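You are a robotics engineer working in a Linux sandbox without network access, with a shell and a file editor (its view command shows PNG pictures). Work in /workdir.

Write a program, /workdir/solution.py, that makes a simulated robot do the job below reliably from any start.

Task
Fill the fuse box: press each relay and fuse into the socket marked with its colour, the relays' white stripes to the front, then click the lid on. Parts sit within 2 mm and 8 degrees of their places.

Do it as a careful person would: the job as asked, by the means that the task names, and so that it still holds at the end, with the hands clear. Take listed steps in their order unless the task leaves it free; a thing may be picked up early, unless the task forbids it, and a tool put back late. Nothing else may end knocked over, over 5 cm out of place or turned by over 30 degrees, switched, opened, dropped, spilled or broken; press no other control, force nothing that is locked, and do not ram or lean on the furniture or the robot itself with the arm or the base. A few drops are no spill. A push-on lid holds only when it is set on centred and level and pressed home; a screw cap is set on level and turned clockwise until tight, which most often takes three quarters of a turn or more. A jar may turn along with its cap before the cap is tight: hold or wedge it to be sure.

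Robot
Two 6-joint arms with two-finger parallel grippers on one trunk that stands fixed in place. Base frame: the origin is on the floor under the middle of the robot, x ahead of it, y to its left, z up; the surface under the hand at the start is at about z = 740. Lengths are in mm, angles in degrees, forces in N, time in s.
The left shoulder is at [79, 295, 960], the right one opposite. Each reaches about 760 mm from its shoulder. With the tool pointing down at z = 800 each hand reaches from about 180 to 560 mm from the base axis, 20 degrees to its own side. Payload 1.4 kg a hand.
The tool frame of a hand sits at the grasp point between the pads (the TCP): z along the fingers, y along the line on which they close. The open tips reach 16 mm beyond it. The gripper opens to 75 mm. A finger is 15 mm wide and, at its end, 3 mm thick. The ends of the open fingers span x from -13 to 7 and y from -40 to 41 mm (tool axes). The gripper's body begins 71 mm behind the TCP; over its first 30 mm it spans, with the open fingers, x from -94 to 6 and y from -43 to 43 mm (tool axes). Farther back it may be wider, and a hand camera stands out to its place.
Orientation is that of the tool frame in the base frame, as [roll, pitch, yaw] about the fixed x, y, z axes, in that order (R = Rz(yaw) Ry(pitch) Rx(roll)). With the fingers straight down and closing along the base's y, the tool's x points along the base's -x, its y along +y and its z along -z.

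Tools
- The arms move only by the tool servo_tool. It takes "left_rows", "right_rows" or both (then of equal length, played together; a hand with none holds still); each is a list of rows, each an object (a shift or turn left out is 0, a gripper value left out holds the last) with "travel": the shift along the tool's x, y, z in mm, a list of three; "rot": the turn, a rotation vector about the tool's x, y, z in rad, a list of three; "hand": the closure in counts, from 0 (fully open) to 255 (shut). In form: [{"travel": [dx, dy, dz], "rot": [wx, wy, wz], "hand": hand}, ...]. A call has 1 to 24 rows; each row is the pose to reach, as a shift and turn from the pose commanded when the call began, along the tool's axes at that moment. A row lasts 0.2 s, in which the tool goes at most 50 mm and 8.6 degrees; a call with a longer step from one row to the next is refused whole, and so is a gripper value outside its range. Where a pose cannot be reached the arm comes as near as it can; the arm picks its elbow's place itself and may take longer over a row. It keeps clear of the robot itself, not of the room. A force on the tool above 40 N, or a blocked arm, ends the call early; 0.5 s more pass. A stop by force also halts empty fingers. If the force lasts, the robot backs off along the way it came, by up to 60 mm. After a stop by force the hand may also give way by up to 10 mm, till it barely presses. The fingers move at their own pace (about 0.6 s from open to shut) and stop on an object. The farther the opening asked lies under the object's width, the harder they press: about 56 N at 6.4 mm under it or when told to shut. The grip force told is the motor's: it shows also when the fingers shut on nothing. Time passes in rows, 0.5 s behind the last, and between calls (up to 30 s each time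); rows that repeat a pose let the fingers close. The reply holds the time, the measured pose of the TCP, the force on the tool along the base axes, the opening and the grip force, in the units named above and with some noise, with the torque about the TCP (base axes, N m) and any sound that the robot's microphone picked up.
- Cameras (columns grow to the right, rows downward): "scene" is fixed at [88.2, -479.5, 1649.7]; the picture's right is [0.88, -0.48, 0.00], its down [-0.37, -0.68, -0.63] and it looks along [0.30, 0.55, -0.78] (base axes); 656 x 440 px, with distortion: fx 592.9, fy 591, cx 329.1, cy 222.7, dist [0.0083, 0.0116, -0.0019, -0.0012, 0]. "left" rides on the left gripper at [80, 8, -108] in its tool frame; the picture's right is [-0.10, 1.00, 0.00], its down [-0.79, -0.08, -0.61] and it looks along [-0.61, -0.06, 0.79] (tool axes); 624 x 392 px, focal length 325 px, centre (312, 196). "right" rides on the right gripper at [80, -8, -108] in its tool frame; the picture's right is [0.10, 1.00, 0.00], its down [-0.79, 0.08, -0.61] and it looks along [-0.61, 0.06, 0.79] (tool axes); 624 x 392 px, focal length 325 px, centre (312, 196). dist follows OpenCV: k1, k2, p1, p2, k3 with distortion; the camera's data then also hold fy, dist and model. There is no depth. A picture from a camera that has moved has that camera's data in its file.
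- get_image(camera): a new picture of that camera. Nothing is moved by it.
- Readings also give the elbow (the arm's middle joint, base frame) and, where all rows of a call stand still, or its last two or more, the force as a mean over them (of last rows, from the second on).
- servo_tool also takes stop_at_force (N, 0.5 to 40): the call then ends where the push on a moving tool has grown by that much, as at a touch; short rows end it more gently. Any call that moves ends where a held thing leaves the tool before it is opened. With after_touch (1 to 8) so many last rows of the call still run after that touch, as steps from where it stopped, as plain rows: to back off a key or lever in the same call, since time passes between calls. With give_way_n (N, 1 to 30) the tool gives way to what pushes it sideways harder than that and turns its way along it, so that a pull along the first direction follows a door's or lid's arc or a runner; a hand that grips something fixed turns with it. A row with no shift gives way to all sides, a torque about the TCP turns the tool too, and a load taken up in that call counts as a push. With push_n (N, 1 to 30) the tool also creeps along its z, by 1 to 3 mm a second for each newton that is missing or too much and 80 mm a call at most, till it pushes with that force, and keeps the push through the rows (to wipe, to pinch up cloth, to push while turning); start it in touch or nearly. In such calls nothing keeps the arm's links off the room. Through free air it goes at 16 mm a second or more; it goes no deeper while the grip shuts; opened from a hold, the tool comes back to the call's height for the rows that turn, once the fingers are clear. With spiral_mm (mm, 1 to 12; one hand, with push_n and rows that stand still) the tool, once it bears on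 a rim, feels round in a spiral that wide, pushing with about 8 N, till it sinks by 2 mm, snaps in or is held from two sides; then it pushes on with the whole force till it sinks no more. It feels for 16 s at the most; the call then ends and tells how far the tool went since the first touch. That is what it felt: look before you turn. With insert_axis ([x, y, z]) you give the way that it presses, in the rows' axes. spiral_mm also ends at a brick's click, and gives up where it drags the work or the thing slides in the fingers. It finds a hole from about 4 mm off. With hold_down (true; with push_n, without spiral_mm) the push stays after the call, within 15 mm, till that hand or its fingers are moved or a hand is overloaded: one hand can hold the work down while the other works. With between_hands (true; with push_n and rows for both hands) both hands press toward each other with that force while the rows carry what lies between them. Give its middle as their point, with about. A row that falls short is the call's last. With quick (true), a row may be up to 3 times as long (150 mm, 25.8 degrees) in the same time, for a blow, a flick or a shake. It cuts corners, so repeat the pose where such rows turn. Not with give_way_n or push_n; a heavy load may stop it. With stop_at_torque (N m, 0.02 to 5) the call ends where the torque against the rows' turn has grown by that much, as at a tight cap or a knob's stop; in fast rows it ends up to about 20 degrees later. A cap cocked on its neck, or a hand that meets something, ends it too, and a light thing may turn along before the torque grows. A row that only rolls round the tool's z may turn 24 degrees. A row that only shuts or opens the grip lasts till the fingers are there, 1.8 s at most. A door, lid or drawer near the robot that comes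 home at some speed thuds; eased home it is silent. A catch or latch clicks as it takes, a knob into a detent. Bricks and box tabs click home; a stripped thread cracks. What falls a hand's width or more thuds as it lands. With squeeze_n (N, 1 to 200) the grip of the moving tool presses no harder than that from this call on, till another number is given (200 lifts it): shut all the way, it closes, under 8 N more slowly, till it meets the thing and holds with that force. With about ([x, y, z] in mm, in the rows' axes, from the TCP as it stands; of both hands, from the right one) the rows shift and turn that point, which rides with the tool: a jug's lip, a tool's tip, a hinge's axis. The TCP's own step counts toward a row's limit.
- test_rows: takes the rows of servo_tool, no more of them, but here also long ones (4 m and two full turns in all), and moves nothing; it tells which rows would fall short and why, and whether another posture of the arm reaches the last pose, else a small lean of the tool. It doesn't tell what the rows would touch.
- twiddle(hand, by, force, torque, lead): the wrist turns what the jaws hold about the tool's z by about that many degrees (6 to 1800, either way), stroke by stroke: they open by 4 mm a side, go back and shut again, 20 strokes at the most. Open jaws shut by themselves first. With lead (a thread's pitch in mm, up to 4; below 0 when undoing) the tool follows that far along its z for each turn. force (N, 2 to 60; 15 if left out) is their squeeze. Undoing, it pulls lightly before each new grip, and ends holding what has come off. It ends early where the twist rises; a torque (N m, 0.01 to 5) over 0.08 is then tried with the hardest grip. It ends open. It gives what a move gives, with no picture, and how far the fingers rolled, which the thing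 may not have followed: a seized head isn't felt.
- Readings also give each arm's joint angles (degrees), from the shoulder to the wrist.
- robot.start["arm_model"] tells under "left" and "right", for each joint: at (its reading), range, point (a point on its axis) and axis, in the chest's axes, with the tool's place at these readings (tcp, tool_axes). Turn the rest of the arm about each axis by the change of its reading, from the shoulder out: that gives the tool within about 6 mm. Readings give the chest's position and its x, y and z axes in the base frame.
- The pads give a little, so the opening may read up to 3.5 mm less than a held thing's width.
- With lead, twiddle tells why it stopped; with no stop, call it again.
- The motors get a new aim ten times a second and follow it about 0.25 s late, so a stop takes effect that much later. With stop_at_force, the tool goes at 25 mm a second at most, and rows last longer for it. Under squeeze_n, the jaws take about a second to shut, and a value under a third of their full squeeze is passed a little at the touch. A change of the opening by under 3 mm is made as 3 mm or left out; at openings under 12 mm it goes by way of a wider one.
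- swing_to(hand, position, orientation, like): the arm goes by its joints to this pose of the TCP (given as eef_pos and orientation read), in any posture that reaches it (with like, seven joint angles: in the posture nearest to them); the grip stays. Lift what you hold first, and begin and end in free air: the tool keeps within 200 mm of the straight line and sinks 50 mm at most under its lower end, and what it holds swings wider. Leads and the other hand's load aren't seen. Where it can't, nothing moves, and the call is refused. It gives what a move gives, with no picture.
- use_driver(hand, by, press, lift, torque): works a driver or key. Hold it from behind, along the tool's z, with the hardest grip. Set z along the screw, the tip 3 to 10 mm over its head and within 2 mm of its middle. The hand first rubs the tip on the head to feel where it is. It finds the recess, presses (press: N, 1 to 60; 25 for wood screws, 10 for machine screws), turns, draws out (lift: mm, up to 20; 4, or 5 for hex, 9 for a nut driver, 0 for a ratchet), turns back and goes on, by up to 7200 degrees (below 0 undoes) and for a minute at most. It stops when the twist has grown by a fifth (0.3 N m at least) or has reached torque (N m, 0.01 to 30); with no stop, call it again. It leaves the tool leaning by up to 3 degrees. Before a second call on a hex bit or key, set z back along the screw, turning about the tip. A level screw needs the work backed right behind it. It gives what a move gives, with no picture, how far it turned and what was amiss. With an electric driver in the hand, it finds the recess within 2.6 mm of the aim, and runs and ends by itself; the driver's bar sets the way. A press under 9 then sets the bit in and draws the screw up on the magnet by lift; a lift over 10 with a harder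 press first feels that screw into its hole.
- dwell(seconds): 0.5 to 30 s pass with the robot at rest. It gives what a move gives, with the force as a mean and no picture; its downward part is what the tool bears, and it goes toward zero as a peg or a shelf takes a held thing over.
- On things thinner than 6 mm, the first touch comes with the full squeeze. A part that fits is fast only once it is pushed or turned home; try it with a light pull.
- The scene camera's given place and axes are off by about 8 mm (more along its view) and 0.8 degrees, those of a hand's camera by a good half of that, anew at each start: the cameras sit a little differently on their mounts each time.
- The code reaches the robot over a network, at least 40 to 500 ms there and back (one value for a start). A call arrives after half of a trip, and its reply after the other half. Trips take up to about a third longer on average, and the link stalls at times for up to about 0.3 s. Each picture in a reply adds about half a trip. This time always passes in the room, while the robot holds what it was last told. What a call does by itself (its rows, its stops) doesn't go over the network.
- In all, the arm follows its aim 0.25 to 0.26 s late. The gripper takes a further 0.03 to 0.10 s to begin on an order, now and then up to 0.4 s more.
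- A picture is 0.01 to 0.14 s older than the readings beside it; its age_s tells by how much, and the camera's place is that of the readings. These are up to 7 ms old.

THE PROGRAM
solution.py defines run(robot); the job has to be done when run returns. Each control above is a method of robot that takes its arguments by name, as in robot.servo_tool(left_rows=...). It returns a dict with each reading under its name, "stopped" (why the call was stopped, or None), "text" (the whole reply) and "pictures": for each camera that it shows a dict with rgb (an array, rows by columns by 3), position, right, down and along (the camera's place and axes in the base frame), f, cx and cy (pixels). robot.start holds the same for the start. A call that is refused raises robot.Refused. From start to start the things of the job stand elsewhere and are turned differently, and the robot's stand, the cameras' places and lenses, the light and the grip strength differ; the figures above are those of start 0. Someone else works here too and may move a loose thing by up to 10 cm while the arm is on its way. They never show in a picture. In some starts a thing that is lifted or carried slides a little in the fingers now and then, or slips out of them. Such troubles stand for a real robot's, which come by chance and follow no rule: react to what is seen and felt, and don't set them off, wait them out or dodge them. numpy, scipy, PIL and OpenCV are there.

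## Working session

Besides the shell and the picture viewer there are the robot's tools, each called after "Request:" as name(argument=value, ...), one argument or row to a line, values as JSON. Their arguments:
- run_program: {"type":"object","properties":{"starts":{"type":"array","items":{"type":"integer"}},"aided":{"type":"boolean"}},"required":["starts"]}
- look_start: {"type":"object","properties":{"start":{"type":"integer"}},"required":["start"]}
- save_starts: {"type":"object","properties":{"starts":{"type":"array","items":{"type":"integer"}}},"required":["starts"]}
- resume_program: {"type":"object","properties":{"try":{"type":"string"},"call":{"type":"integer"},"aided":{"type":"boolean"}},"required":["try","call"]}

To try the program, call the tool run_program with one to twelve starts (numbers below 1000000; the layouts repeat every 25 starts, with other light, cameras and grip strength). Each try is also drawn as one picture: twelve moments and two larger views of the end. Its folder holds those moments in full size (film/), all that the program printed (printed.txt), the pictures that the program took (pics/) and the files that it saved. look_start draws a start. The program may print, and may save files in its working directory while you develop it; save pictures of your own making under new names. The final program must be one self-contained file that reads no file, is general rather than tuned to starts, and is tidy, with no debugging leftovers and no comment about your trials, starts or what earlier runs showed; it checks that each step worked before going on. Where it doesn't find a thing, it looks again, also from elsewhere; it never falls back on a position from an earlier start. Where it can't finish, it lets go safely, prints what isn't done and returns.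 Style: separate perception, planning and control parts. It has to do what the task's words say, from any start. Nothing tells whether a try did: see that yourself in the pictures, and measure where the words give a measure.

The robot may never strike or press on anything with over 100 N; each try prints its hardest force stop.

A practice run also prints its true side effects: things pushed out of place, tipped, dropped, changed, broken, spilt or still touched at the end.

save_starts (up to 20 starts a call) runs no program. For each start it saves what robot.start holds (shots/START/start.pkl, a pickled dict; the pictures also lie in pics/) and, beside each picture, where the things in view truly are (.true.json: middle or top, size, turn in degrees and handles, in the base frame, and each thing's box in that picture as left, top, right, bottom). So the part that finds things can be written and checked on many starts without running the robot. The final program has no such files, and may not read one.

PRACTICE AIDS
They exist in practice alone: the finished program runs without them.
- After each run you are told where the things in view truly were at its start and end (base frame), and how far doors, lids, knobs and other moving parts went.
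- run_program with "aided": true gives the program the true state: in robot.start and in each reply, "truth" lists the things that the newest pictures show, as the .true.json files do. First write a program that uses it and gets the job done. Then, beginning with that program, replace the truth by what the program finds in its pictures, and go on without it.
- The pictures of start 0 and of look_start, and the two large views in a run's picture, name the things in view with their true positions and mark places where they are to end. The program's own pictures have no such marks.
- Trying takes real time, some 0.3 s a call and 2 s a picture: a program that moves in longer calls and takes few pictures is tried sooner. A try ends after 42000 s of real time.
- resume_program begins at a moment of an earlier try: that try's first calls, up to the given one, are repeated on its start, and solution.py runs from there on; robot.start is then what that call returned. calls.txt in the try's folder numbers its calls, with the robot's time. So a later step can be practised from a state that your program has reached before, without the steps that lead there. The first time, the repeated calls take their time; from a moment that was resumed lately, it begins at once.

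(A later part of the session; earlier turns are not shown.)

```bash
cd /workdir && sed -n 520,1000p solution.py
```

```text
    wide = half + int(np.ceil(span / cell))
    grid = np.dstack(np.meshgrid(*(np.arange(-n, n + 1) * cell for n in wide), [0.0], indexing="ij"))
    distance = np.linalg.norm(camera[:3, 3] - guess[:3, 3])
    smooth = cv2.GaussianBlur(shades(view.rgb), (0, 0), max(0.5 * cell * view.focal[0] / distance, 0.5))
    peaks = []
    for turn in turns:
        frame = guess @ level_pose((0, 0, 0), turn)
        in_camera = apply(inverse(camera) @ frame, grid)
        pixels = view.pixels(in_camera)
        valid = (view.usable(pixels) & (in_camera[..., 2] > 20)).astype(np.float32)
        if valid.sum() < 100:
            continue
        template = draw_flat(pieces, apply(inverse(frame), camera[:3, 3]), half, cell)
        scores = likeness(view.colours(pixels, smooth), valid, cv2.GaussianBlur(template, (0, 0), 0.6))
        for at in np.argwhere((scores == cv2.dilate(scores, np.ones((5, 5)))) & (scores > 0.3)):
            peaks.append((scores[tuple(at)], frame @ pose((*((at - wide + half) * cell), 0))))
    return [place for _, place in sorted(peaks, key=lambda peak: -peak[0])]


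def locate(view, camera, pieces, guess, span, turns, cell=3.0):
    """The best fit of a level shape near a guess, or None."""
    freedom = (15, 15, 15, 4, 4, 6)
    fit = best_of(Fit(view, pieces, inverse(camera) @ place, freedom, reaches=(12, 9, 7, 5, 3, 2, 2))
                  for place in search_bench(view, camera, pieces, guess, span, turns, cell)[:6])
    return fit and align(view, pieces, fit.seen, (15, 15, 15), freedom)


# ======================================================================================
# Perception: the hand's own place in its camera
# ======================================================================================

# A finger's outline in the tool frame, y counted outward from its pad: down its back, round the tip, up its far edge.
FINGER_OUTLINE = np.array([(6.1, 20.8, -43.5), (6.0, 7.7, -11.6), (5.8, 3.0, 15.3), (6.5, 0.3, 16.0),
                           (-5.0, 0.1, 16.1), (-18.0, 0.2, 2.1), (-36.5, 1.4, -18.9)])
FINGER_BACKS = [[(6.5, 0, 16), (6, 3, 16), (6, 7.7, -11.6), (6, 0, -11.6)],
                [(6, 0, -11.6), (6, 7.7, -11.6), (6, 25, -52), (6, 25, -66), (6, 0, -66)]]
FINGER_PAD = [(6.5, 0, 16), (-5, 0, 16), (-18, 0, 2), (-65, 1, -50), (6, 0, -66)]
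CROSSBAR = [(10, -75, -61), (10, 75, -61), (10, 75, -100), (10, -75, -100)]
TIPS = pose(Z * 16)
WRIST = np.array([-44.0, 0.0, -186.0])
HAND_CORNERS = np.r_[(80, 0, -108) + CORNER_SIGNS * (11, 18, 11), (-44, 0, -86) + CORNER_SIGNS * (50, 43, 15)]


class Edge:
    """A single edge of an outline."""
    weight = 1.0

    def __init__(self, ends, out):
        self.ends, self.out = ends, out

    def lines(self, eye):
        yield self.ends, self.out, 0.0, ANY_CONTRAST, self.weight


def on_finger(points, sign, gap):
    return (np.array(points, float) + Y * gap / 2) * (1, sign, 1)


def fit_fingers(view, mount, gap):
    """The tool frame as the camera really sees it, found from the outline of the fingers."""
    pieces = []
    for sign in (-1, 1):
        outline = on_finger(FINGER_OUTLINE, sign, gap)
        pieces += [Edge(outline[i:i + 2], out) for i, out in enumerate([sign * Y] * 2 + [X + Z] + [-sign * Y] * 3)]
    return align(view, pieces, inverse(mount), (14, 14, 16), (5, 5, 5, 0.01, 0.01, 0.01), enough=1.1)


def cover_hand(view, mount, gap, pads=True):
    """Mask the gripper in a view; without the pads, what lies between them stays in sight."""
    view.covered[:] = 0
    seen = inverse(mount)
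    view.cover(apply(seen, CROSSBAR))
    for sign in (-1, 1):
        for outline in FINGER_BACKS + [FINGER_PAD] * pads:
            view.cover(apply(seen, on_finger(outline, sign, gap)), margin=3 * pads)


# ======================================================================================
# Perception: colours
# ======================================================================================

HUES = {"red": 0, "orange": 22, "yellow": 51, "green": 131, "blue": 216, "purple": 268}
WOOD_HUE = 36


def patch(view, seen, middle, size):
    """The colours on a rectangle or in a box of a shape; None where much of it is out of sight."""
    grid = np.stack(np.meshgrid(*(np.linspace(-s / 2, s / 2, 15 if s else 1) for s in size)), -1).reshape(-1, 3)
    pixels = view.pixels(apply(seen, grid + middle))
    usable = view.usable(pixels)
    return np.maximum(view.colours(pixels[None])[0][usable], 0) if usable.mean() > 0.8 else None


def purity(colours):
    return np.ptp(colours, axis=-1) / (colours.max(-1) + 40)


def hue(colours):
    red, green, blue = np.moveaxis(colours, -1, 0)
    return np.degrees(np.arctan2(np.sqrt(3) * (green - blue), 2 * red - green - blue))


def hue_gap(colours, name):
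    return np.abs((hue(colours) - HUES.get(name, WOOD_HUE) + 180) % 360 - 180)


def vivid(colours):
    """A patch's colour where lettering and glare wash it out least."""
    return np.median(colours[np.argsort(-purity(colours))[:len(colours) // 5]], axis=0)


def brightness(colours):
    return colours @ (0.3, 0.59, 0.11)


def name_colour(kind, colours, middle_grey=0.0):
    """Which of a kind's colours a lettered patch has; a brightness between them tells grey from black."""
    colour = vivid(colours)
    name = min((name for name in kind.colours if name in HUES), key=lambda name: hue_gap(colour, name))
    if kind is Relay and (purity(colour) < 0.21 or hue_gap(colour, name) > 35):
        return "grey" if np.percentile(brightness(colours), 10) > middle_grey else "black"
    return name


def label_colour(view, seen, kind, y):
    """The colour that the box's label asks for at the socket at y."""
    middle = LABEL_X[kind], y, 0
    if kind is Relay:
        label = patch(view, seen, middle, (7, 36, 0))
        plate = patch(view, seen, (SOCKETS[kind][0][0], y, 0), (26, 26, 0))
        return None if label is None or plate is None else name_colour(kind, label, 0.86 * np.median(plate))
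    label, number = patch(view, seen, middle, (5, 20, 0)), patch(view, seen, middle, (5, 10, 0))
    if label is None or number is None:
        return None
    name = name_colour(kind, label)
    # In bright light orange pales to yellow, but its number is white where yellow's is black.
    return "orange" if name == "yellow" and number.mean() > 0.98 * label.mean() else name


def part_colour(view, seen, kind, holder_grey):
    """The colour of an upright part: a relay's by its top, a fuse's by its shaded front.

    Gives None where the place doesn't show, and an empty name where no part stands there.
    """
    face = patch(view, seen, *(((0, 0, kind.height), (24, 24, 0)) if kind is Relay else ((-14.2, 0, 9), (0, 5, 14))))
    if face is None:
        return None
    colour = name_colour(kind, face, 0.92 * holder_grey)
    outline = Fit(view, kind.pieces(colour), seen, (1, 1, 0.5, 1, 1, 2), reaches=(3, 2)).support
    there = outline > 0.58 if kind is Relay else outline > 0.3 and np.median(purity(face)) > 0.2
    return colour if there else ""


def top_brightness(view, seen, pieces):
    """How bright the top of a shape's first block is, where the others don't hide it."""
    lines = [np.linspace(-half + 4, half - 4, 21) for half in pieces[0].half[:2]]
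    grid = np.stack(np.meshgrid(*lines, 0), -1).reshape(-1, 3)
    for piece in pieces[1:]:
        if isinstance(piece, Block):
            grid = grid[~piece.hides(inverse(seen)[:3, 3], grid, 1.0)]
    pixels = view.pixels(apply(seen, grid))
    values = brightness(view.colours(pixels[None])[0])[view.usable(pixels)]
    return np.percentile(values, 65) if len(values) > 30 else None


# ======================================================================================
# Perception: what stands where
# ======================================================================================

ALL_TURNS = np.arange(-49, 50, 7)


class Seat:
    """A socket or a holder's slot.

    label is the colour that a socket asks for, holds that of the part in it, rise how far that part is above home.
    An unread socket's label, or an unread slot's part, has yet to be looked at. jams counts failed insertions.
    """

    def __init__(self, thing, kind, place):
        self.thing, self.kind, self.place = thing, kind, place
        self.label, self.holds, self.rise, self.fast = None, None, 0.0, False
        self.unread, self.jams = True, 0

    def __str__(self):
        number = [seat for seat in self.thing.seats if seat.kind is self.kind].index(self) + 1
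        return f"{self.kind.name} place {number} of the {self.thing.name}"

    @property
    def done(self):
        return self.fast and self.holds == self.label

    @property
    def free(self):
        return not self.holds and not self.jams

    def takes(self, source):
        """Whether the part in another seat, or loose in this one, is to end here."""
        wanted = source.kind is self.kind and source.holds == self.label and not source.done and self.jams < 3
        return wanted and (source is self if source.holds == source.label else not self.holds)

    def local(self, rise=None):
        return pose((*self.place, self.rise if rise is None else rise))

    def pose(self, arm, rise=None):
        return self.thing.pose(arm) @ self.local(rise)

    def fit_part(self, view, fit, colour):
        """The fit of a part that stands in it, at whatever rise, given its thing's fit."""
        pieces, freedom = self.kind.pieces(colour), (0.6, 0.6, 2, 1.5, 1.5, 1.5)
        return best_of(Fit(view, pieces, fit.seen @ self.local(rise), freedom, (5, 3, 2)) for rise in (0, 4, 8, 12))


class Thing:
    """Something that stands level. Each arm keeps its own sighting: the pose, and its sag at that time.

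    While it is lost, its latest pose tells no more than where to look first.
    """

    def __init__(self, name, look_first):
        self.name, self.latest, self.height = name, look_first, look_first[2, 3]
        self.seats, self.sightings, self.lost = [], {}, True

    def body(self):
        raise NotImplementedError

    @property
    def known(self):
        return not any(seat.unread for seat in self.seats)

    def read(self, view, fit):
        """Note what a view tells of its unread seats."""

    def labels_like(self, colour):
        """Its labels that have about this hue."""
        return [label_mark(seat.kind, seat.place[1]) for seat in self.seats
                if seat.label in HUES and abs(HUES[seat.label] - HUES[colour]) < 40]

    def odd_pixels(self, view, fit):
        """Where its top doesn't look as it should."""
        return np.zeros_like(view.covered)

    def parts(self, without=None):
        return [piece for seat in self.seats if seat.holds and seat is not without
                for piece in placed(seat.kind.pieces(seat.holds), seat.local())]

    def pieces(self, without=None):
        return self.body() + self.parts(without)

    def pose(self, arm):
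        return self.sightings[arm.side][0] if arm.side in self.sightings else self.latest

    def keep(self, arm, place):
        """Keep an arm's sighting; the other arm's is void if the thing has moved."""
        if np.linalg.norm((place - self.pose(arm))[:3, 3]) > 35:
            self.sightings.clear()
        self.latest, self.lost = place, False
        self.sightings[arm.side] = place, arm.sag.copy()

    def attend(self, arm):
        """Give the arm the sag that goes with its sighting."""
        if arm.side in self.sightings:
            arm.sag = self.sightings[arm.side][1].copy()

    def fit(self, arm, view, span=130.0, without=None):
        """Its fit in a view, at its last pose or else within span of that; None where it doesn't show."""
        pieces, guess = self.pieces(without), self.pose(arm)
        fit = align(view, pieces, inverse(arm.camera) @ guess, (14, 14, 14), (8, 8, 8, 2, 2, 2))
        if span and (fit.support < 0.85 or arm.side not in self.sightings):
            fit = best_of(filter(None, [fit, locate(view, arm.camera, pieces, guess, span, ALL_TURNS - yaw_of(guess))]))
        place = arm.camera @ fit.seen
        plausible = abs(place[2, 3] - self.height) < 30 and place[2, 2] > np.cos(np.radians(9))
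        return fit if plausible and fit.count > 60 and self.matches(fit) else None

    def matches(self, fit):
        return fit.support > 0.65

    def sight(self, arm, view, **options):
        """Fit it in a view and keep the result; where it doesn't show, that arm's sighting is void."""
        fit = self.fit(arm, view, **options)
        if fit:
            arm.level_by(fit.seen)
            self.keep(arm, arm.camera @ fit.seen)
        else:
            self.lost = True
            self.sightings.pop(arm.side, None)
        return fit


class Box(Thing):
    def __init__(self):
        super().__init__("fuse box", pose((520, 40, BENCH_Z + BOX_HEIGHT)))
        self.seats = [Seat(self, kind, place) for kind in (Relay, Fuse) for place in SOCKETS[kind]]

    def body(self):
        return box_pieces()

    def matches(self, fit):
        """Through the lid its print is faint; the more edge points are found, the smaller a share is needed."""
        return fit.support > 0.65 - min(fit.count, 700) / 5000

    def read(self, view, fit):
        for seat in self.seats:
            label = seat.unread and label_colour(view, fit.seen, seat.kind, seat.place[1])
            if label:
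                seat.label, seat.unread = label, False

    def odd_pixels(self, view, fit):
        """Where most of the print is hidden."""
        odd, printed = np.zeros_like(view.covered), fit.edges.owner < len(self.body())
        points, hidden = fit.edges.points[printed], ~fit.found[printed]
        near = np.linalg.norm(points[:, None] - points, axis=2) < 14
        for point in apply(fit.seen, points[hidden & (near @ (hidden - 0.55) > 1)]):
            cv2.circle(odd, np.round(view.pixels(point)).astype(int).tolist(), int(8 * view.focal[0] / point[2]), 1, -1)
        return odd


class Holder(Thing):
    def __init__(self, kind):
        super().__init__(kind.name + " holder", pose((440, 280 if kind is Relay else -230, BENCH_Z + HOLDER_HEIGHT)))
        self.kind, self.seats = kind, [Seat(self, kind, place) for place in HOLDER_SLOTS[kind]]
        for seat in self.seats:
            seat.holds = "some " + kind.name

    def body(self):
        return holder_pieces(self.kind)

    def matches(self, fit):
        """A fallen part may hide those in the slots; a smaller share is enough where most of its own edges show."""
        own = fit.found[fit.edges.owner == 0]
        return fit.support > (0.52 if own.sum() > max(0.75 * len(own), 60) else 0.65)

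    def read(self, view, fit):
        grey = top_brightness(view, fit.seen, self.pieces())
        for seat in self.seats:
            colour = part_colour(view, fit.seen @ seat.local(0), self.kind, grey) if grey and seat.unread else None
            if colour is not None:
                seat.holds, seat.rise, seat.unread = colour or None, 0.0, False

    def odd_pixels(self, view, fit):
        """Where it is much brighter or darker than most of its top."""
        top, grey = np.zeros_like(view.covered), top_brightness(view, fit.seen, self.pieces())
        if grey:
            outline = view.pixels(apply(fit.seen, self.body()[0].corners(-2)[[1, 3, 7, 5]]))
            cv2.fillConvexPoly(top, np.round(outline).astype(np.int32), 1)
            share = brightness(view.rgb) / grey
            top &= (share > 1.2) | (share < 0.65)
        return top


class Lid(Thing):
    def __init__(self):
        super().__init__("lid", pose((590, 330, BENCH_Z + LID_HEIGHT)))
        self.height += (LID_HOME[2, 3] + BOX_HEIGHT - LID_HEIGHT) / 2  # It may rest on the bench or on the box.
        self.fast = False

    def body(self):
        return lid_pieces()

    def matches(self, fit):
        """Its clear edges may be faint; the better the handle shows, the fewer of them are needed."""
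        handle = fit.found[fit.edges.owner == 1]
        return fit.support > 0.65 - (handle.sum() / 350 if handle.sum() > 0.85 * len(handle) else 0)


class Load:
    """What a hand holds. grip is its pose in the tool frame; it may slide down and turn about the closing line."""
    SLIDES = [pose(Z * slide, turn_about(Y * turn)) for slide in (0, -4, 4, -8, 8, -12) for turn in (0, -7, 7)]

    def __init__(self, name, pieces, width, grip):
        axis = np.abs(grip[1, :3]).argmax()
        squared = turn_about(np.degrees(np.cross(grip[:3, axis] * np.sign(grip[1, axis]), Y))) @ grip[:3, :3]
        up = squared[:, 2 if axis < 2 else 0]
        self.first = self.grip = pose(grip[:3, 3] * (1, axis == 2, 1), squared)
        self.pivot = inverse(self.grip) @ pose(turn=np.c_[np.cross(Y, up), Y, up])
        self.name, self.pieces, self.width = name, placed(pieces, inverse(self.pivot)), width
        self.tracked = False

    def opaque(self):
        """Corners of what it hides, in its own frame."""
        raise NotImplementedError

    def track(self, arm, view):
        """Find it between the fingers and mask it in the view. Seen from straight above, a slide wouldn't show."""
        cover_hand(view, arm.mount, self.width + 1, pads=False)
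        guess = inverse(arm.mount) @ self.first @ self.pivot
        fit = max((Fit(view, self.pieces, guess, (1.2, 1, 4, 1, 3.5, 1), (5, 3, 2, 2), slide) for slide in self.SLIDES),
                  key=lambda fit: fit.count * fit.support - fit.strain)
        if fit.support > 0.55 and unit(inverse(guess)[:3, 3])[2] < 0.9:
            self.grip, self.tracked = arm.mount @ fit.seen @ inverse(self.pivot), True
        cover_hand(view, arm.mount, arm.gap)
        view.cover(apply(inverse(arm.mount) @ self.grip, self.opaque()))
        return fit

    def tool_for(self, place):
        return place @ inverse(self.grip)

    def too_far_turned(self, arm, place):
        """Whether it has turned in the fingers so far that the arm hardly gets it to a pose any more."""
        return arm.margin(self.tool_for(place)) < min(arm.margin(place @ inverse(self.first)) - 8, 10)


class HeldPart(Load):
    def __init__(self, kind, colour, width, grip):
        super().__init__(f"{colour} {kind.name}", kind.pieces(colour, close=True), width, grip)
        self.kind, self.colour = kind, colour

    def opaque(self):
        corners = apply(self.pivot, self.pieces[0].corners())
        return np.r_[corners, corners * (0.8, 0.8, 1) - Z * self.kind.pins]

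    @property
    def clearance(self):
        """How far the fingertips are above its origin."""
        return apply(inverse(self.grip), FINGER_OUTLINE[3:5])[:, 2].min()


class HeldLid(Load):
    def __init__(self, grip):
        super().__init__("lid", lid_pieces(), HANDLE[1], grip)

    def opaque(self):
        return apply(self.pivot, self.pieces[1].corners())


# ======================================================================================
# Perception: parts that have fallen
# ======================================================================================

UPRIGHT, HEAD_DOWN = np.eye(3), turn_about(X * 180)
ON_SIDE = [turn_about(X * 90) @ turn_about(Z * 90 * quarters) for quarters in range(4)]


def extent(kind):
    """The corners of the box round a part with its pins."""
    return CORNER_SIGNS * (kind.length, kind.width, kind.height + kind.pins) / 2 + Z * (kind.height - kind.pins) / 2


def resting(kind, turn):
    """A turned part's pose over the point of a level surface that lies under its body's middle."""
    centred = pose(turn=turn) @ pose(-Z * kind.height / 2)
    return shifted(centred, Z * -apply(centred, extent(kind))[:, 2].min())


class Stray(Thing):
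    """A part that is in no seat. Its own frame is level; local is the part's pose in that frame."""

    def __init__(self, kind, colour, turn, place):
        super().__init__(f"{colour} {kind.name}", place)
        self.kind, self.colour, self.local = kind, colour, resting(kind, turn)

    def body(self):
        return placed(whole_part(self.kind, self.colour), self.local)

    def fit(self, arm, view, **_):
        guess = inverse(arm.camera) @ self.pose(arm)
        fit = align(view, self.body(), guess, (18, 18, 18), (8, 8, 8, 1.5, 1.5, 4), enough=1.1)
        return fit if fit.support > 0.5 else None


def of_colour(rgb, colour):
    """Which pixels may belong to a part of this colour."""
    return (hue_gap(rgb, colour) < 21) & (purity(rgb) > 0.25) if colour in HUES else purity(rgb) < 0.16


def like_wood(rgb):
    return (hue_gap(rgb, "wood") < 13) & (purity(rgb) > 0.16) & (purity(rgb) < 0.38)


def without_pieces(view, shapes):
    """A copy of a view in which pieces are masked; shapes lists them with the pose in which their shape is seen."""
    view = copy.deepcopy(view)
    for pieces, seen in shapes:
        for piece in pieces:
            corners = apply(seen @ piece.pose, CORNER_SIGNS * (piece.half + 2))
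            if corners[:, 2].min() > 20:
                view.cover(corners, margin=1)
    return view


def pins_show(view, pieces, seen):
```

```bash
cd /workdir && sed -n 1000,1480p solution.py
```

```text
def pins_show(view, pieces, seen):
    """The share of a part's pins, as far as its body doesn't hide them, that looks like metal."""
    line = np.outer(np.linspace(-4, 4, 5), Z)
    points = np.vstack([apply(piece.pose, line) for piece in pieces if piece.colour == "pin"])
    points = points[~pieces[0].hides(inverse(seen)[:3, 3], points, 0.5)]
    return np.mean(purity(view.colours(view.pixels(apply(seen, points))[None])) < 0.2) if len(points) > 2 else 0.75


def stripe_shows(view, seen):
    """The share of a relay's stripe that is colourless and brighter than most of its top."""
    stripe = patch(view, seen, (-9.7, 0, Relay.height), (3, 19, 0))
    top = patch(view, seen, (0, 0, Relay.height), (25, 25, 0))
    if stripe is None or top is None or unit(inverse(seen)[:3, 3] - Z * Relay.height)[2] < 0.15:
        return 0.75
    return np.mean((brightness(stripe) > np.median(brightness(top)) + 12) & (purity(stripe) < 0.2))


def body_shows(view, seen, kind, colour, up=Z):
    """The share of a part's body that has its colour, apart from lettering; up points to its upper face."""
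    size, middle = np.array([kind.length, kind.width, kind.height]), Z * kind.height / 2
    body = patch(view, seen, middle, 0.8 * size)
    face = patch(view, seen, middle + up * size / 2, 0.8 * size * (np.abs(up) < 0.5))
    if body is None or (colour not in HUES and (face is None or name_colour(kind, face, 72) != colour)):
        return 0.0
    return np.mean(of_colour(body[brightness(body) <= np.percentile(brightness(body), 65)], colour))


class Scan:
    """What a view shows that no thing explains. rest is the view without the seated parts."""

    def __init__(self, arm, view, things):
        self.arm, self.camera, self.view, self.things = arm, arm.camera, view, things
        self.fits = [thing.fit(arm, view, span=0) for thing in things]
        self.seen = [fit.seen if fit else inverse(arm.camera) @ thing.pose(arm)
                     for thing, fit in zip(things, self.fits)]
        self.rest = without_pieces(view, zip((thing.parts() for thing in things), self.seen))

    def pixels(self, colour):
        """Which pixels may belong to a loose part. The things are grey or black too, but plain or printed."""
        alike = [thing.labels_like(colour) if colour in HUES else thing.body() for thing in self.things]
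        free = without_pieces(self.rest, zip(alike, self.seen)).covered == 0
        smooth = cv2.GaussianBlur(free[..., None] * self.rest.rgb, (0, 0), 0.7)
        mask = (free & of_colour(smooth, colour) & ~like_wood(smooth)).astype(np.uint8)
        for thing, fit in zip(self.things, self.fits):
            if fit and colour not in HUES:
                mask |= thing.odd_pixels(self.rest, fit) & (self.rest.covered == 0) & of_colour(self.rest.rgb, colour)
        mask = cv2.morphologyEx(mask, cv2.MORPH_CLOSE, np.ones((3, 3)))
        return cv2.morphologyEx(mask, cv2.MORPH_OPEN, np.ones((5, 5)))

    def spots(self, kind, colour):
        """The points within reach, on the bench or on a thing's top, that bear a part-sized patch of such pixels."""
        tops = [(self.camera @ seen, thing.body()[0].half) for thing, seen in zip(self.things, self.seen)]
        _, _, sizes, middles = cv2.connectedComponentsWithStats(self.pixels(colour))
        spots = []
        for size, middle in zip(sizes[1:, cv2.CC_STAT_AREA], middles[1:]):
            ray = self.camera[:3, :3] @ np.r_[(middle - self.rest.centre) / self.rest.focal, 1]
            for top, half in tops + [(pose(Z * BENCH_Z), np.full(3, np.inf))]:
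                depth = (top[2, 3] + kind.width / 2 - self.camera[2, 3]) / min(ray[2], -0.05)
                spot = self.camera[:3, 3] + depth * ray - Z * kind.width / 2
                if all(np.abs(apply(inverse(top), spot))[:2] < half[:2]):
                    spots.append((size * (depth / self.rest.focal[0]) ** 2 / (kind.length * kind.height), spot))
                    break
        return [spot for area, spot in spots if 0.2 < area < 4.5 and 220 < spot[0] < 700 and abs(spot[1]) < 600]

    def note_seat(self, kind, colour):
        """Whether such a part stands in a seat that was thought free; the seat is then marked as holding it."""
        for thing, fit in zip(self.things, self.fits):
            for seat in thing.seats if fit else ():
                if seat.kind is kind and not seat.holds:
                    part = seat.fit_part(self.view, fit, colour)
                    if part.support > 0.68 and part.count > 14 and body_shows(self.view, part.seen, kind, colour) > 0.7:
                        seat.holds, seat.rise = colour, max((inverse(fit.seen) @ part.seen)[2, 3], 0)
                        return True
        return False

    def candidates(self, kind, colour, spot):
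        """The ways in which a part could lie at a spot: how well each agrees with the view, its turn, its fit."""
        turns = [HEAD_DOWN, *(ON_SIDE if kind is Relay else ON_SIDE[:1])]
        if kind is Relay or spot[2] > BENCH_Z + 10:
            turns.append(UPRIGHT)
        yaws = np.outer(np.arange(0, 360, 10), Z)
        for turn in turns:
            local = resting(kind, turn)
            pieces = placed(whole_part(kind, colour), local)
            for start in likely_poses(self.rest, pieces, inverse(self.camera) @ pose(spot), (24, 24, 0), yaws, count=8):
                fit = Fit(self.rest, pieces, start, (8, 8, 8, 2, 2, 8))
                body = body_shows(self.rest, fit.seen @ local, kind, colour, turn[2])
                stripe = stripe_shows(self.rest, fit.seen @ local) if kind is Relay else 1
                if body > 0.65 and stripe > 0.5 and fit.count > 30 and fit.support > (0.45 if colour in HUES else 0.75):
                    # Pins that point up from a relay take on its colour.
                    pins = 1 if kind is Relay and turn is HEAD_DOWN else pins_show(self.rest, pieces, fit.seen)
                    yield fit.count * fit.support ** 2 * body * (1 + pins) * (1 + stripe), turn, fit

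    def identify(self, kind, colour, near):
        """The stray part near a point; None where there is no such part."""
        options = [option for spot in self.spots(kind, colour) if np.linalg.norm((spot - near)[:2]) < 60
                   for option in self.candidates(kind, colour, spot)]
        if not options:
            return None
        _, turn, fit = max(options, key=lambda option: option[0])
        place = self.camera @ fit.seen
        stray = Stray(kind, colour, turn, level_pose(place[:3, 3], yaw_of(place)))
        stray.keep(self.arm, stray.latest)
        return stray


# ======================================================================================
# Planning: grasps, views and the order of the parts
# ======================================================================================

TRAVEL_Z, LID_TRAVEL_Z, LOWEST_VIEW_Z = 860.0, 882.0, 830.0
ROOM, FAIR_ROOM, LEAST_ROOM = 36.0, 15.0, 3.0
# The hand's leans, the best first. The extra ones reach more, but are no good for work at the box.
LEANS, EXTRA_LEANS = (20, 24, 28, 32, 36, 16, 12, 8), (0, 41, -8, 46, -16)
LID_LEANS = range(26, 63, 4)


def hands_meet(first, second):
    """Whether two hands at these poses would be in each other's way."""
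    sides = [apply(tool, [TIPS[:3, 3], WRIST])[:, 1] for tool in (first, second)]
    return np.abs(sides[0][:, None] - sides[1]).min() < 330


def grasp_of(kind, lean):
    """The tool in a part's frame: the fingertips end a little above its underside."""
    return hand_pose((0, 0, 22.5 if kind is Relay else 21.5), 0, lean)


def lid_grasp(lean):
    """The tool in the lid's frame: the fingertips are on the ends of the handle."""
    return hand_pose((-5, 0, 19.5), 0, lean)


def room_at(arm, tools, height=TRAVEL_Z):
    """The least joint margin at these poses and on the way up from them."""
    return min(arm.margin(each) for tool in tools for each in (tool, raised(tool, height)))


def choose_lean(room_with, leans, enough):
    """The first lean that leaves enough room, else the one that leaves the most; and that room."""
    options = []
    for lean in leans:
        options.append((room_with(lean), lean))
        if options[-1][0] >= enough:
            break
    return max(options)[::-1]


def viewpoint(arm, target, distance):
    """A pose from which a point shows clear of the fingers; None where the arm reaches none."""
    out = target - arm.linkage.points[0]
    ahead = arm.mount[:3, 3] + distance * turn_about(-Y * 21) @ Z
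    for lean in (0, 10, 20, 30, 38, -10, -20):
        for share in (0, 0.5, 1):
            turn = hand_pose((0, 0, 0), share * np.degrees(np.arctan2(out[1], out[0])), lean)
            tool = raised(shifted(turn, target - apply(turn, ahead)), LOWEST_VIEW_Z)
            if room_at(arm, [tool]) > 12:
                return tool
    return None


def search_targets(arm, near):
    """Points to look at for a thing: where it is expected, around there, then all the bench on that arm's side."""
    side = 1 if arm.side == "left" else -1
    bench = [np.array([x, side * y, near[2]]) for x in (380, 560) for y in (0, 200, 400)]
    around = [near + shift for shift in (0 * X, 70 * side * Y, -50 * X, -70 * side * Y, 50 * X)]
    return around[:2] + sorted(around[2:] + bench, key=lambda point: np.linalg.norm(point - near))


class Carry(namedtuple("Carry", "arm source socket lean room")):
    """One arm takes a part from one seat to another."""

    @property
    def ease(self):
        return min(self.room, ROOM) - 0.3 * abs(self.lean - LEANS[0])


class Router:
    """The parts' ways to their sockets. Where no arm reaches both ends well, a part rests in free seats between."""
    COST_OF_RESTS, COST_OF_SLOT = (0, 3, 15), 9

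    def __init__(self, arms, box, holders):
        self.arms, self.box, self.holders = arms, box, holders
        self.room, self.carry = cache(self.room), cache(self.carry)

    def room(self, arm, seat, lean):
        return room_at(arm, [seat.pose(arm) @ grasp_of(seat.kind, lean)])

    def carry(self, source, socket, leans=LEANS, enough=ROOM):
        """The easier carry of the two arms'."""
        def carry_of(arm):
            return Carry(arm, source, socket, *choose_lean(
                lambda lean: min(self.room(arm, source, lean), self.room(arm, socket, lean)), leans, enough))

        return max(map(carry_of, self.arms), key=lambda carry: carry.ease)

    def worth(self, route):
        slots = sum(carry.socket.thing is not self.box for carry in route)
        return min(carry.ease for carry in route) - self.COST_OF_RESTS[len(route) - 1] - self.COST_OF_SLOT * slots

    def first_carry(self, source, socket):
        """The first carry of the best way from a seat to a socket; None where there is no way."""
        direct = self.carry(source, socket)
        if direct.room >= ROOM - (14 if source.thing is self.box else 6):
            return direct
        stops = [seat for thing in (self.box, *self.holders) for seat in thing.seats
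                 if seat.kind is socket.kind and seat.free and seat is not socket]
        routes = ([self.carry(*ends) for ends in pairwise((source, *rests, socket))]
                  for count in range(len(self.COST_OF_RESTS)) for rests in permutations(stops, count))
        ways = [route for route in routes if min(carry.room for carry in route) > LEAST_ROOM]
        return max(ways, key=self.worth)[0] if ways else None

    def next_carry(self):
        """The next carry, or None. Parts that rest in the box come first, and so do sockets far from their holder."""
        sides = {holder.kind: holder.latest[1, 3] for holder in self.holders}
        sockets = sorted(self.box.seats, key=lambda seat: -abs(seat.pose(self.arms[0])[1, 3] - sides[seat.kind]))
        for thing, socket in product((self.box, *self.holders), sockets):
            carries = filter(None, (self.first_carry(source, socket) for source in thing.seats if socket.takes(source)))
            if carry := max(carries, key=lambda carry: carry.ease, default=None):
                return carry
        return None

    def stranded(self):
        """A carry that only lifts a part which a socket asks for, for when no way by seats is left; or None."""
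        lifts = (self.carry(source, source, LEANS + EXTRA_LEANS, FAIR_ROOM)
                 for thing in (self.box, *self.holders) for source in thing.seats
                 if any(socket.takes(source) for socket in self.box.seats))
        return next((lift for lift in lifts if lift.room > LEAST_ROOM), None)


class LidCarry(namedtuple("LidCarry", "arm end lean room")):
    """One arm takes the lid to a pose. The more the hand leans, the less its camera sees of what is below."""

    @property
    def ease(self):
        return min(self.room, ROOM) - 1.5 * (self.lean - LID_LEANS[0])


def lid_carry(arm, start, end):
    """An arm's easiest carry of the lid from one pose to another."""
    best = None
    for lean in LID_LEANS:
        carry = LidCarry(arm, end, lean, room_at(arm, [start, end] @ lid_grasp(lean), LID_TRAVEL_Z))
        best = carry if best is None or carry.ease > best.ease else best
        if carry.room >= ROOM:
            break
    return best


def lid_rests(obstacles, box, lid):
    """The clear poses for the lid on the bench beside the box, the nearest to its last one first."""
    home, half = box.latest @ LID_HOME, lid.body()[0].half
    rim = [(x * half[0], y * half[1], -LID_HEIGHT) for x, y in product(np.linspace(-1, 1, 21), repeat=2)]
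    places = [shifted(home, (x, y, BENCH_Z + LID_HEIGHT - home[2, 3]))
              for x, y in product(range(-50, 111, 20), range(-500, 501, 20))]
    return (place for place in sorted(places, key=lambda place: np.linalg.norm((place - lid.latest)[:3, 3]))
            if obstacles.distance(apply(place, rim)).min() > 12)


def plan_lid(arms, obstacles, box, lid):
    """The lid's carry onto the box; and one to a rest on the bench if that makes it much easier, else None."""
    direct = max((lid_carry(arm, lid.pose(arm), box.pose(arm) @ LID_HOME) for arm in arms), key=lambda each: each.ease)
    arm, home = direct.arm, direct.end
    wanted = min(lid_carry(arm, home, home).ease - 4, FAIR_ROOM + 8)
    if direct.ease > wanted - 8:
        return direct, None
    fetches = (lid_carry(arm, lid.pose(arm), rest) for rest in lid_rests(obstacles, box, lid)
               if lid_carry(arm, rest, home).ease > wanted)
    return direct, next((fetch for fetch in fetches if fetch.room > 0), None)


def count_parts(box, holders):
    """By kind and colour: the parts that a socket asks for and no seat holds, and those that no socket asks for."""
    wanted = Counter((seat.kind, seat.label) for seat in box.seats)
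    held = Counter((seat.kind, seat.holds) for thing in (box, *holders) for seat in thing.seats if seat.holds)
    return list(wanted - held), list(held - wanted)


# ======================================================================================
# Planning: how a fallen part gets into a socket
# ======================================================================================

def filled(corners):
    """Points all through the hull of some corners."""
    corners = np.array(corners, float)
    return np.unique(np.linspace(corners[:, None], corners[None], 5).reshape(-1, 3), axis=0)


LEAST_LEEWAY = 4.0
FINGER_POINTS = filled([*FINGER_OUTLINE, FINGER_PAD[3]])
HAND_POINTS = np.r_[filled(HAND_CORNERS[:8]), filled(np.r_[HAND_CORNERS[8:], WRIST + CORNER_SIGNS * 35])]


class Obstacles:
    """The things on the bench, as blocks."""

    def __init__(self, things):
        self.blocks = [(inverse(thing.latest @ piece.pose), piece.half)
                       for thing in things for piece in thing.pieces() if isinstance(piece, Block)]

    def distance(self, points):
        """How far each point is from the nearest block; below 0 inside one."""
        beyond = np.array([np.abs(apply(back, points)) - half for back, half in self.blocks])
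        return (np.linalg.norm(np.maximum(beyond, 0), axis=-1) + np.minimum(beyond.max(-1), 0)).min(0)

    def leeway(self, tool, gap, floor):
        """About how far the hand may be turned round its fingertips before it meets a block or the floor."""
        hand = np.vstack([HAND_POINTS] + [on_finger(FINGER_POINTS, sign, gap) for sign in (-1, 1)])
        points, levers = apply(tool, hand), np.linalg.norm(hand - TIPS[:3, 3], axis=1)
        spare, low = points[:, 2] - floor, points[:, 2] < BENCH_Z + 110
        spare[low] = np.minimum(spare[low], self.distance(points[low]))
        return np.degrees(np.min((spare + 3) / levers))

    def free_spot(self, y):
        """A clear point of the bench's front, near a given y."""
        grid = np.array([(x, y + side, BENCH_Z) for x in range(330, 451, 20) for side in range(-160, 161, 20)])
        merit = np.minimum(self.distance(grid), 90) - 0.25 * np.linalg.norm(grid - (380, y, BENCH_Z), axis=1)
        return grid[merit.argmax()]


def stray_grips(kind):
    """The tool's poses in a part's frame that hold it by two opposite sides, each with the width held."""
    reach = inverse(TIPS) @ pose(Z * min(kind.width / 2 - 4, 6))
    return [(hand_pose(Z * kind.height / 2, yaw, lean) @ reach, kind.length if yaw % 180 else kind.width)
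            for yaw in (0, 90, 180, 270) for lean in np.arange(0, 360, 7.5)]


class Regrasp:
    """The best way of a stray part into a free socket, by way of other rests on the bench where need be.

    A hold is an arm with the number of a grip. A way's worth is its least room, less a cost for each move.
    """

    def __init__(self, arms, seats, obstacles, stray, move_cost):
        self.arms, self.obstacles, self.kind, self.grips = arms, obstacles, stray.kind, stray_grips(stray.kind)
        self.start, self.floor, self.rooms, self.ends = stray.latest @ stray.local, stray.latest[2, 3], {}, {}
        self.here = self.holds(self.start, self.floor)
        for seat in seats:
            if seat.kind is self.kind and seat.free:
                self.offer(self.holds(seat.thing.latest @ seat.local(-2)), ROOM if seat.label else LEAST_ROOM, seat)
        if self.here and self.worth(self.here) < ROOM - move_cost:
            rests = [(self.holds(place), place) for place in self.rests()]
            for holds, place in rests * 4:
                self.offer(holds, self.worth(holds) - move_cost, place)

    def first_move(self, misses):
        """The arm, the grip, its width and the socket or pose to go to; None where there is no way.

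        It favours grips with leeway, and those unlike the tool's poses at which the fingers have missed.
        """
        def merit(hold):
            grip, width = self.grips[hold[1]]
            tool = self.start @ grip
            alike = sum(steps_between(tool, miss, 30, 12) < 1 for miss in misses)
            leeway = self.obstacles.leeway(tool, width + 12, self.floor)
            return self.worth({hold: self.here[hold]}) + 0.5 * min(leeway, 16) - 6 * alike

        hold = max((hold for hold in self.here if hold in self.ends), key=merit, default=None)
        return hold and (hold[0], *self.grips[hold[1]], self.ends[hold][1])

    def rests(self):
        """The poses in which the part stays on a free spot; a fuse doesn't stand on its pins."""
        turns = [UPRIGHT, *ON_SIDE] if self.kind is Relay else ON_SIDE[::2]
        spots = [self.obstacles.free_spot(y) for y in (-150, 0, 150)]
        return [level_pose(spot, yaw) @ resting(self.kind, turn)
                for spot, yaw, turn in product(spots, range(0, 360, 30), turns)]

    def room(self, arm, tool):
        key = arm.side, *np.round(np.r_[tool[:3, 3] / 25, tool[:3, :2].ravel() * 20] + 0.01)
        if key not in self.rooms:
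            self.rooms[key] = room_at(arm, [tool])
        return self.rooms[key]

    def holds(self, place, floor=BENCH_Z):
        """The room of each hold in which the part can be taken or left at a pose."""
        holds = {}
        for number, (grip, width) in enumerate(self.grips):
            tool = place @ grip
            if tool[2, 2] < -0.69 and abs(tool[2, 1]) < 0.1:
                rooms = {(arm, number): self.room(arm, tool) for arm in self.arms}
                if max(rooms.values()) > LEAST_ROOM and self.obstacles.leeway(tool, width + 12, floor) > LEAST_LEEWAY:
                    holds.update({hold: room for hold, room in rooms.items() if room > LEAST_ROOM})
        return holds

    def offer(self, holds, worth, end):
        """Note an end for each hold that knows no better one."""
        for hold, room in holds.items():
            if min(room, worth) > self.ends.get(hold, [-np.inf])[0]:
                self.ends[hold] = min(room, worth), end

    def worth(self, holds):
        """The worth of the best way that begins with one of these holds."""
        return max((min(room, self.ends[hold][0]) for hold, room in holds.items() if hold in self.ends),
                   default=-np.inf)


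def bench_targets(near):
    """Points to look at that cover the bench, the nearest to a given one first."""
    grid = [np.array([x, y, BENCH_Z]) for x in (290, 420, 550, 680) for y in (-420, -130, 130, 420)]
    return [np.r_[near[:2], BENCH_Z]] + sorted(grid, key=lambda point: np.linalg.norm(point - near))


def plan_drag(arms, obstacles, stray):
    """An arm, its pose in the stray's frame with the fingertips on the part, and a shift into the open; or None."""
    start = stray.latest[:3, 3]
    shifts = [turn_about(Z * angle) @ X * 70 for angle in range(0, 360, 15)]
    shift = max(shifts, key=lambda shift: min(*obstacles.distance(start + np.outer((0.5, 1), shift)), 45)
                - 0.25 * np.linalg.norm(start + shift - obstacles.free_spot(start[1] / 2)))
    top = start + Z * apply(stray.local, extent(stray.kind))[:, 2].max()
    options = []
    for arm, yaw, lean in product(arms, range(-75, 76, 15), (8, 16, 24, 32, 40)):
        tool = hand_pose(top, yaw, lean) @ inverse(TIPS)
        ends = [tool, shifted(tool, shift)]
        if all(obstacles.leeway(end, 0, start[2]) > LEAST_LEEWAY for end in ends):
            options.append((min(room_at(arm, ends), ROOM) - 0.1 * lean, arm, inverse(stray.latest) @ tool))
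    room, arm, tool = max(options, key=lambda option: option[0], default=(0, None, None))
    return (arm, tool, shift) if room > 0 else None


# ======================================================================================
# Control: one arm with its gripper and camera
# ======================================================================================

FULL_GAP = 75.0
TRUNK_FRONT = 180.0


class Setback(Exception):
    """A step didn't work."""


class Slip(Setback):
    """A hand has lost its load near a place."""

    def __init__(self, load, place):
        super().__init__(f"the {load.name} slipped out of the fingers")
        self.place = place


class Linkage:
    """The arm's joints, to tell which poses it reaches."""
    JOINTS, ELBOW = [0, 1, 3, 4, 5, 6], 2

    def __init__(self, start, side):
        model, chest = start["arm_model"][side], np.array(start["chest position"])
        self.rest, self.limits = np.array(model["at"])[self.JOINTS], np.array(model["range"])[self.JOINTS]
        self.points = np.array(model["point"])[self.JOINTS] + chest
        self.axes = unit(np.array(model["axis"])[self.JOINTS])
        self.tool = pose(model["tcp"] + chest, Rotation.from_matrix(np.array(model["tool_axes"]).T).as_matrix())

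    def forward(self, angles):
        """The tool's pose and how it changes with each joint."""
        chain, points, axes = np.eye(4), [], []
        turns = turn_about(self.axes * (angles - self.rest)[:, None])
        for point, axis, turn in zip(self.points, self.axes, turns):
            points.append(apply(chain, point))
            axes.append(chain[:3, :3] @ axis)
            chain = chain @ pose(point - turn @ point, turn)
        tool = chain @ self.tool
        return tool, np.c_[np.radians(np.cross(axes, tool[:3, 3] - points)), axes].T

    def angles(self, goal):
        """Joint angles that reach a pose, or None."""
        angles, scale = self.rest.copy(), np.array([1, 1, 1, 3, 3, 3])
        for _ in range(30):
            tool, jacobian = self.forward(angles)
            error, jacobian = np.concatenate(difference(tool, goal)) * scale, jacobian * scale[:, None]
            if np.linalg.norm(error) < 0.05:
                return angles
            change = np.linalg.solve(jacobian.T @ jacobian + 0.01 * np.eye(6), jacobian.T @ error)
            angles += change * min(1, 25 / np.abs(change).max())
        return None

    def margin(self, goal):
        """Degrees left to the nearest joint limit at a pose; below 0 where it isn't reached.

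        It counts less near full stretch, where the elbow's angle buys little reach, and near or far across the trunk.
        """
        angles = self.angles(goal)
        if angles is None:
            return -90.0
```

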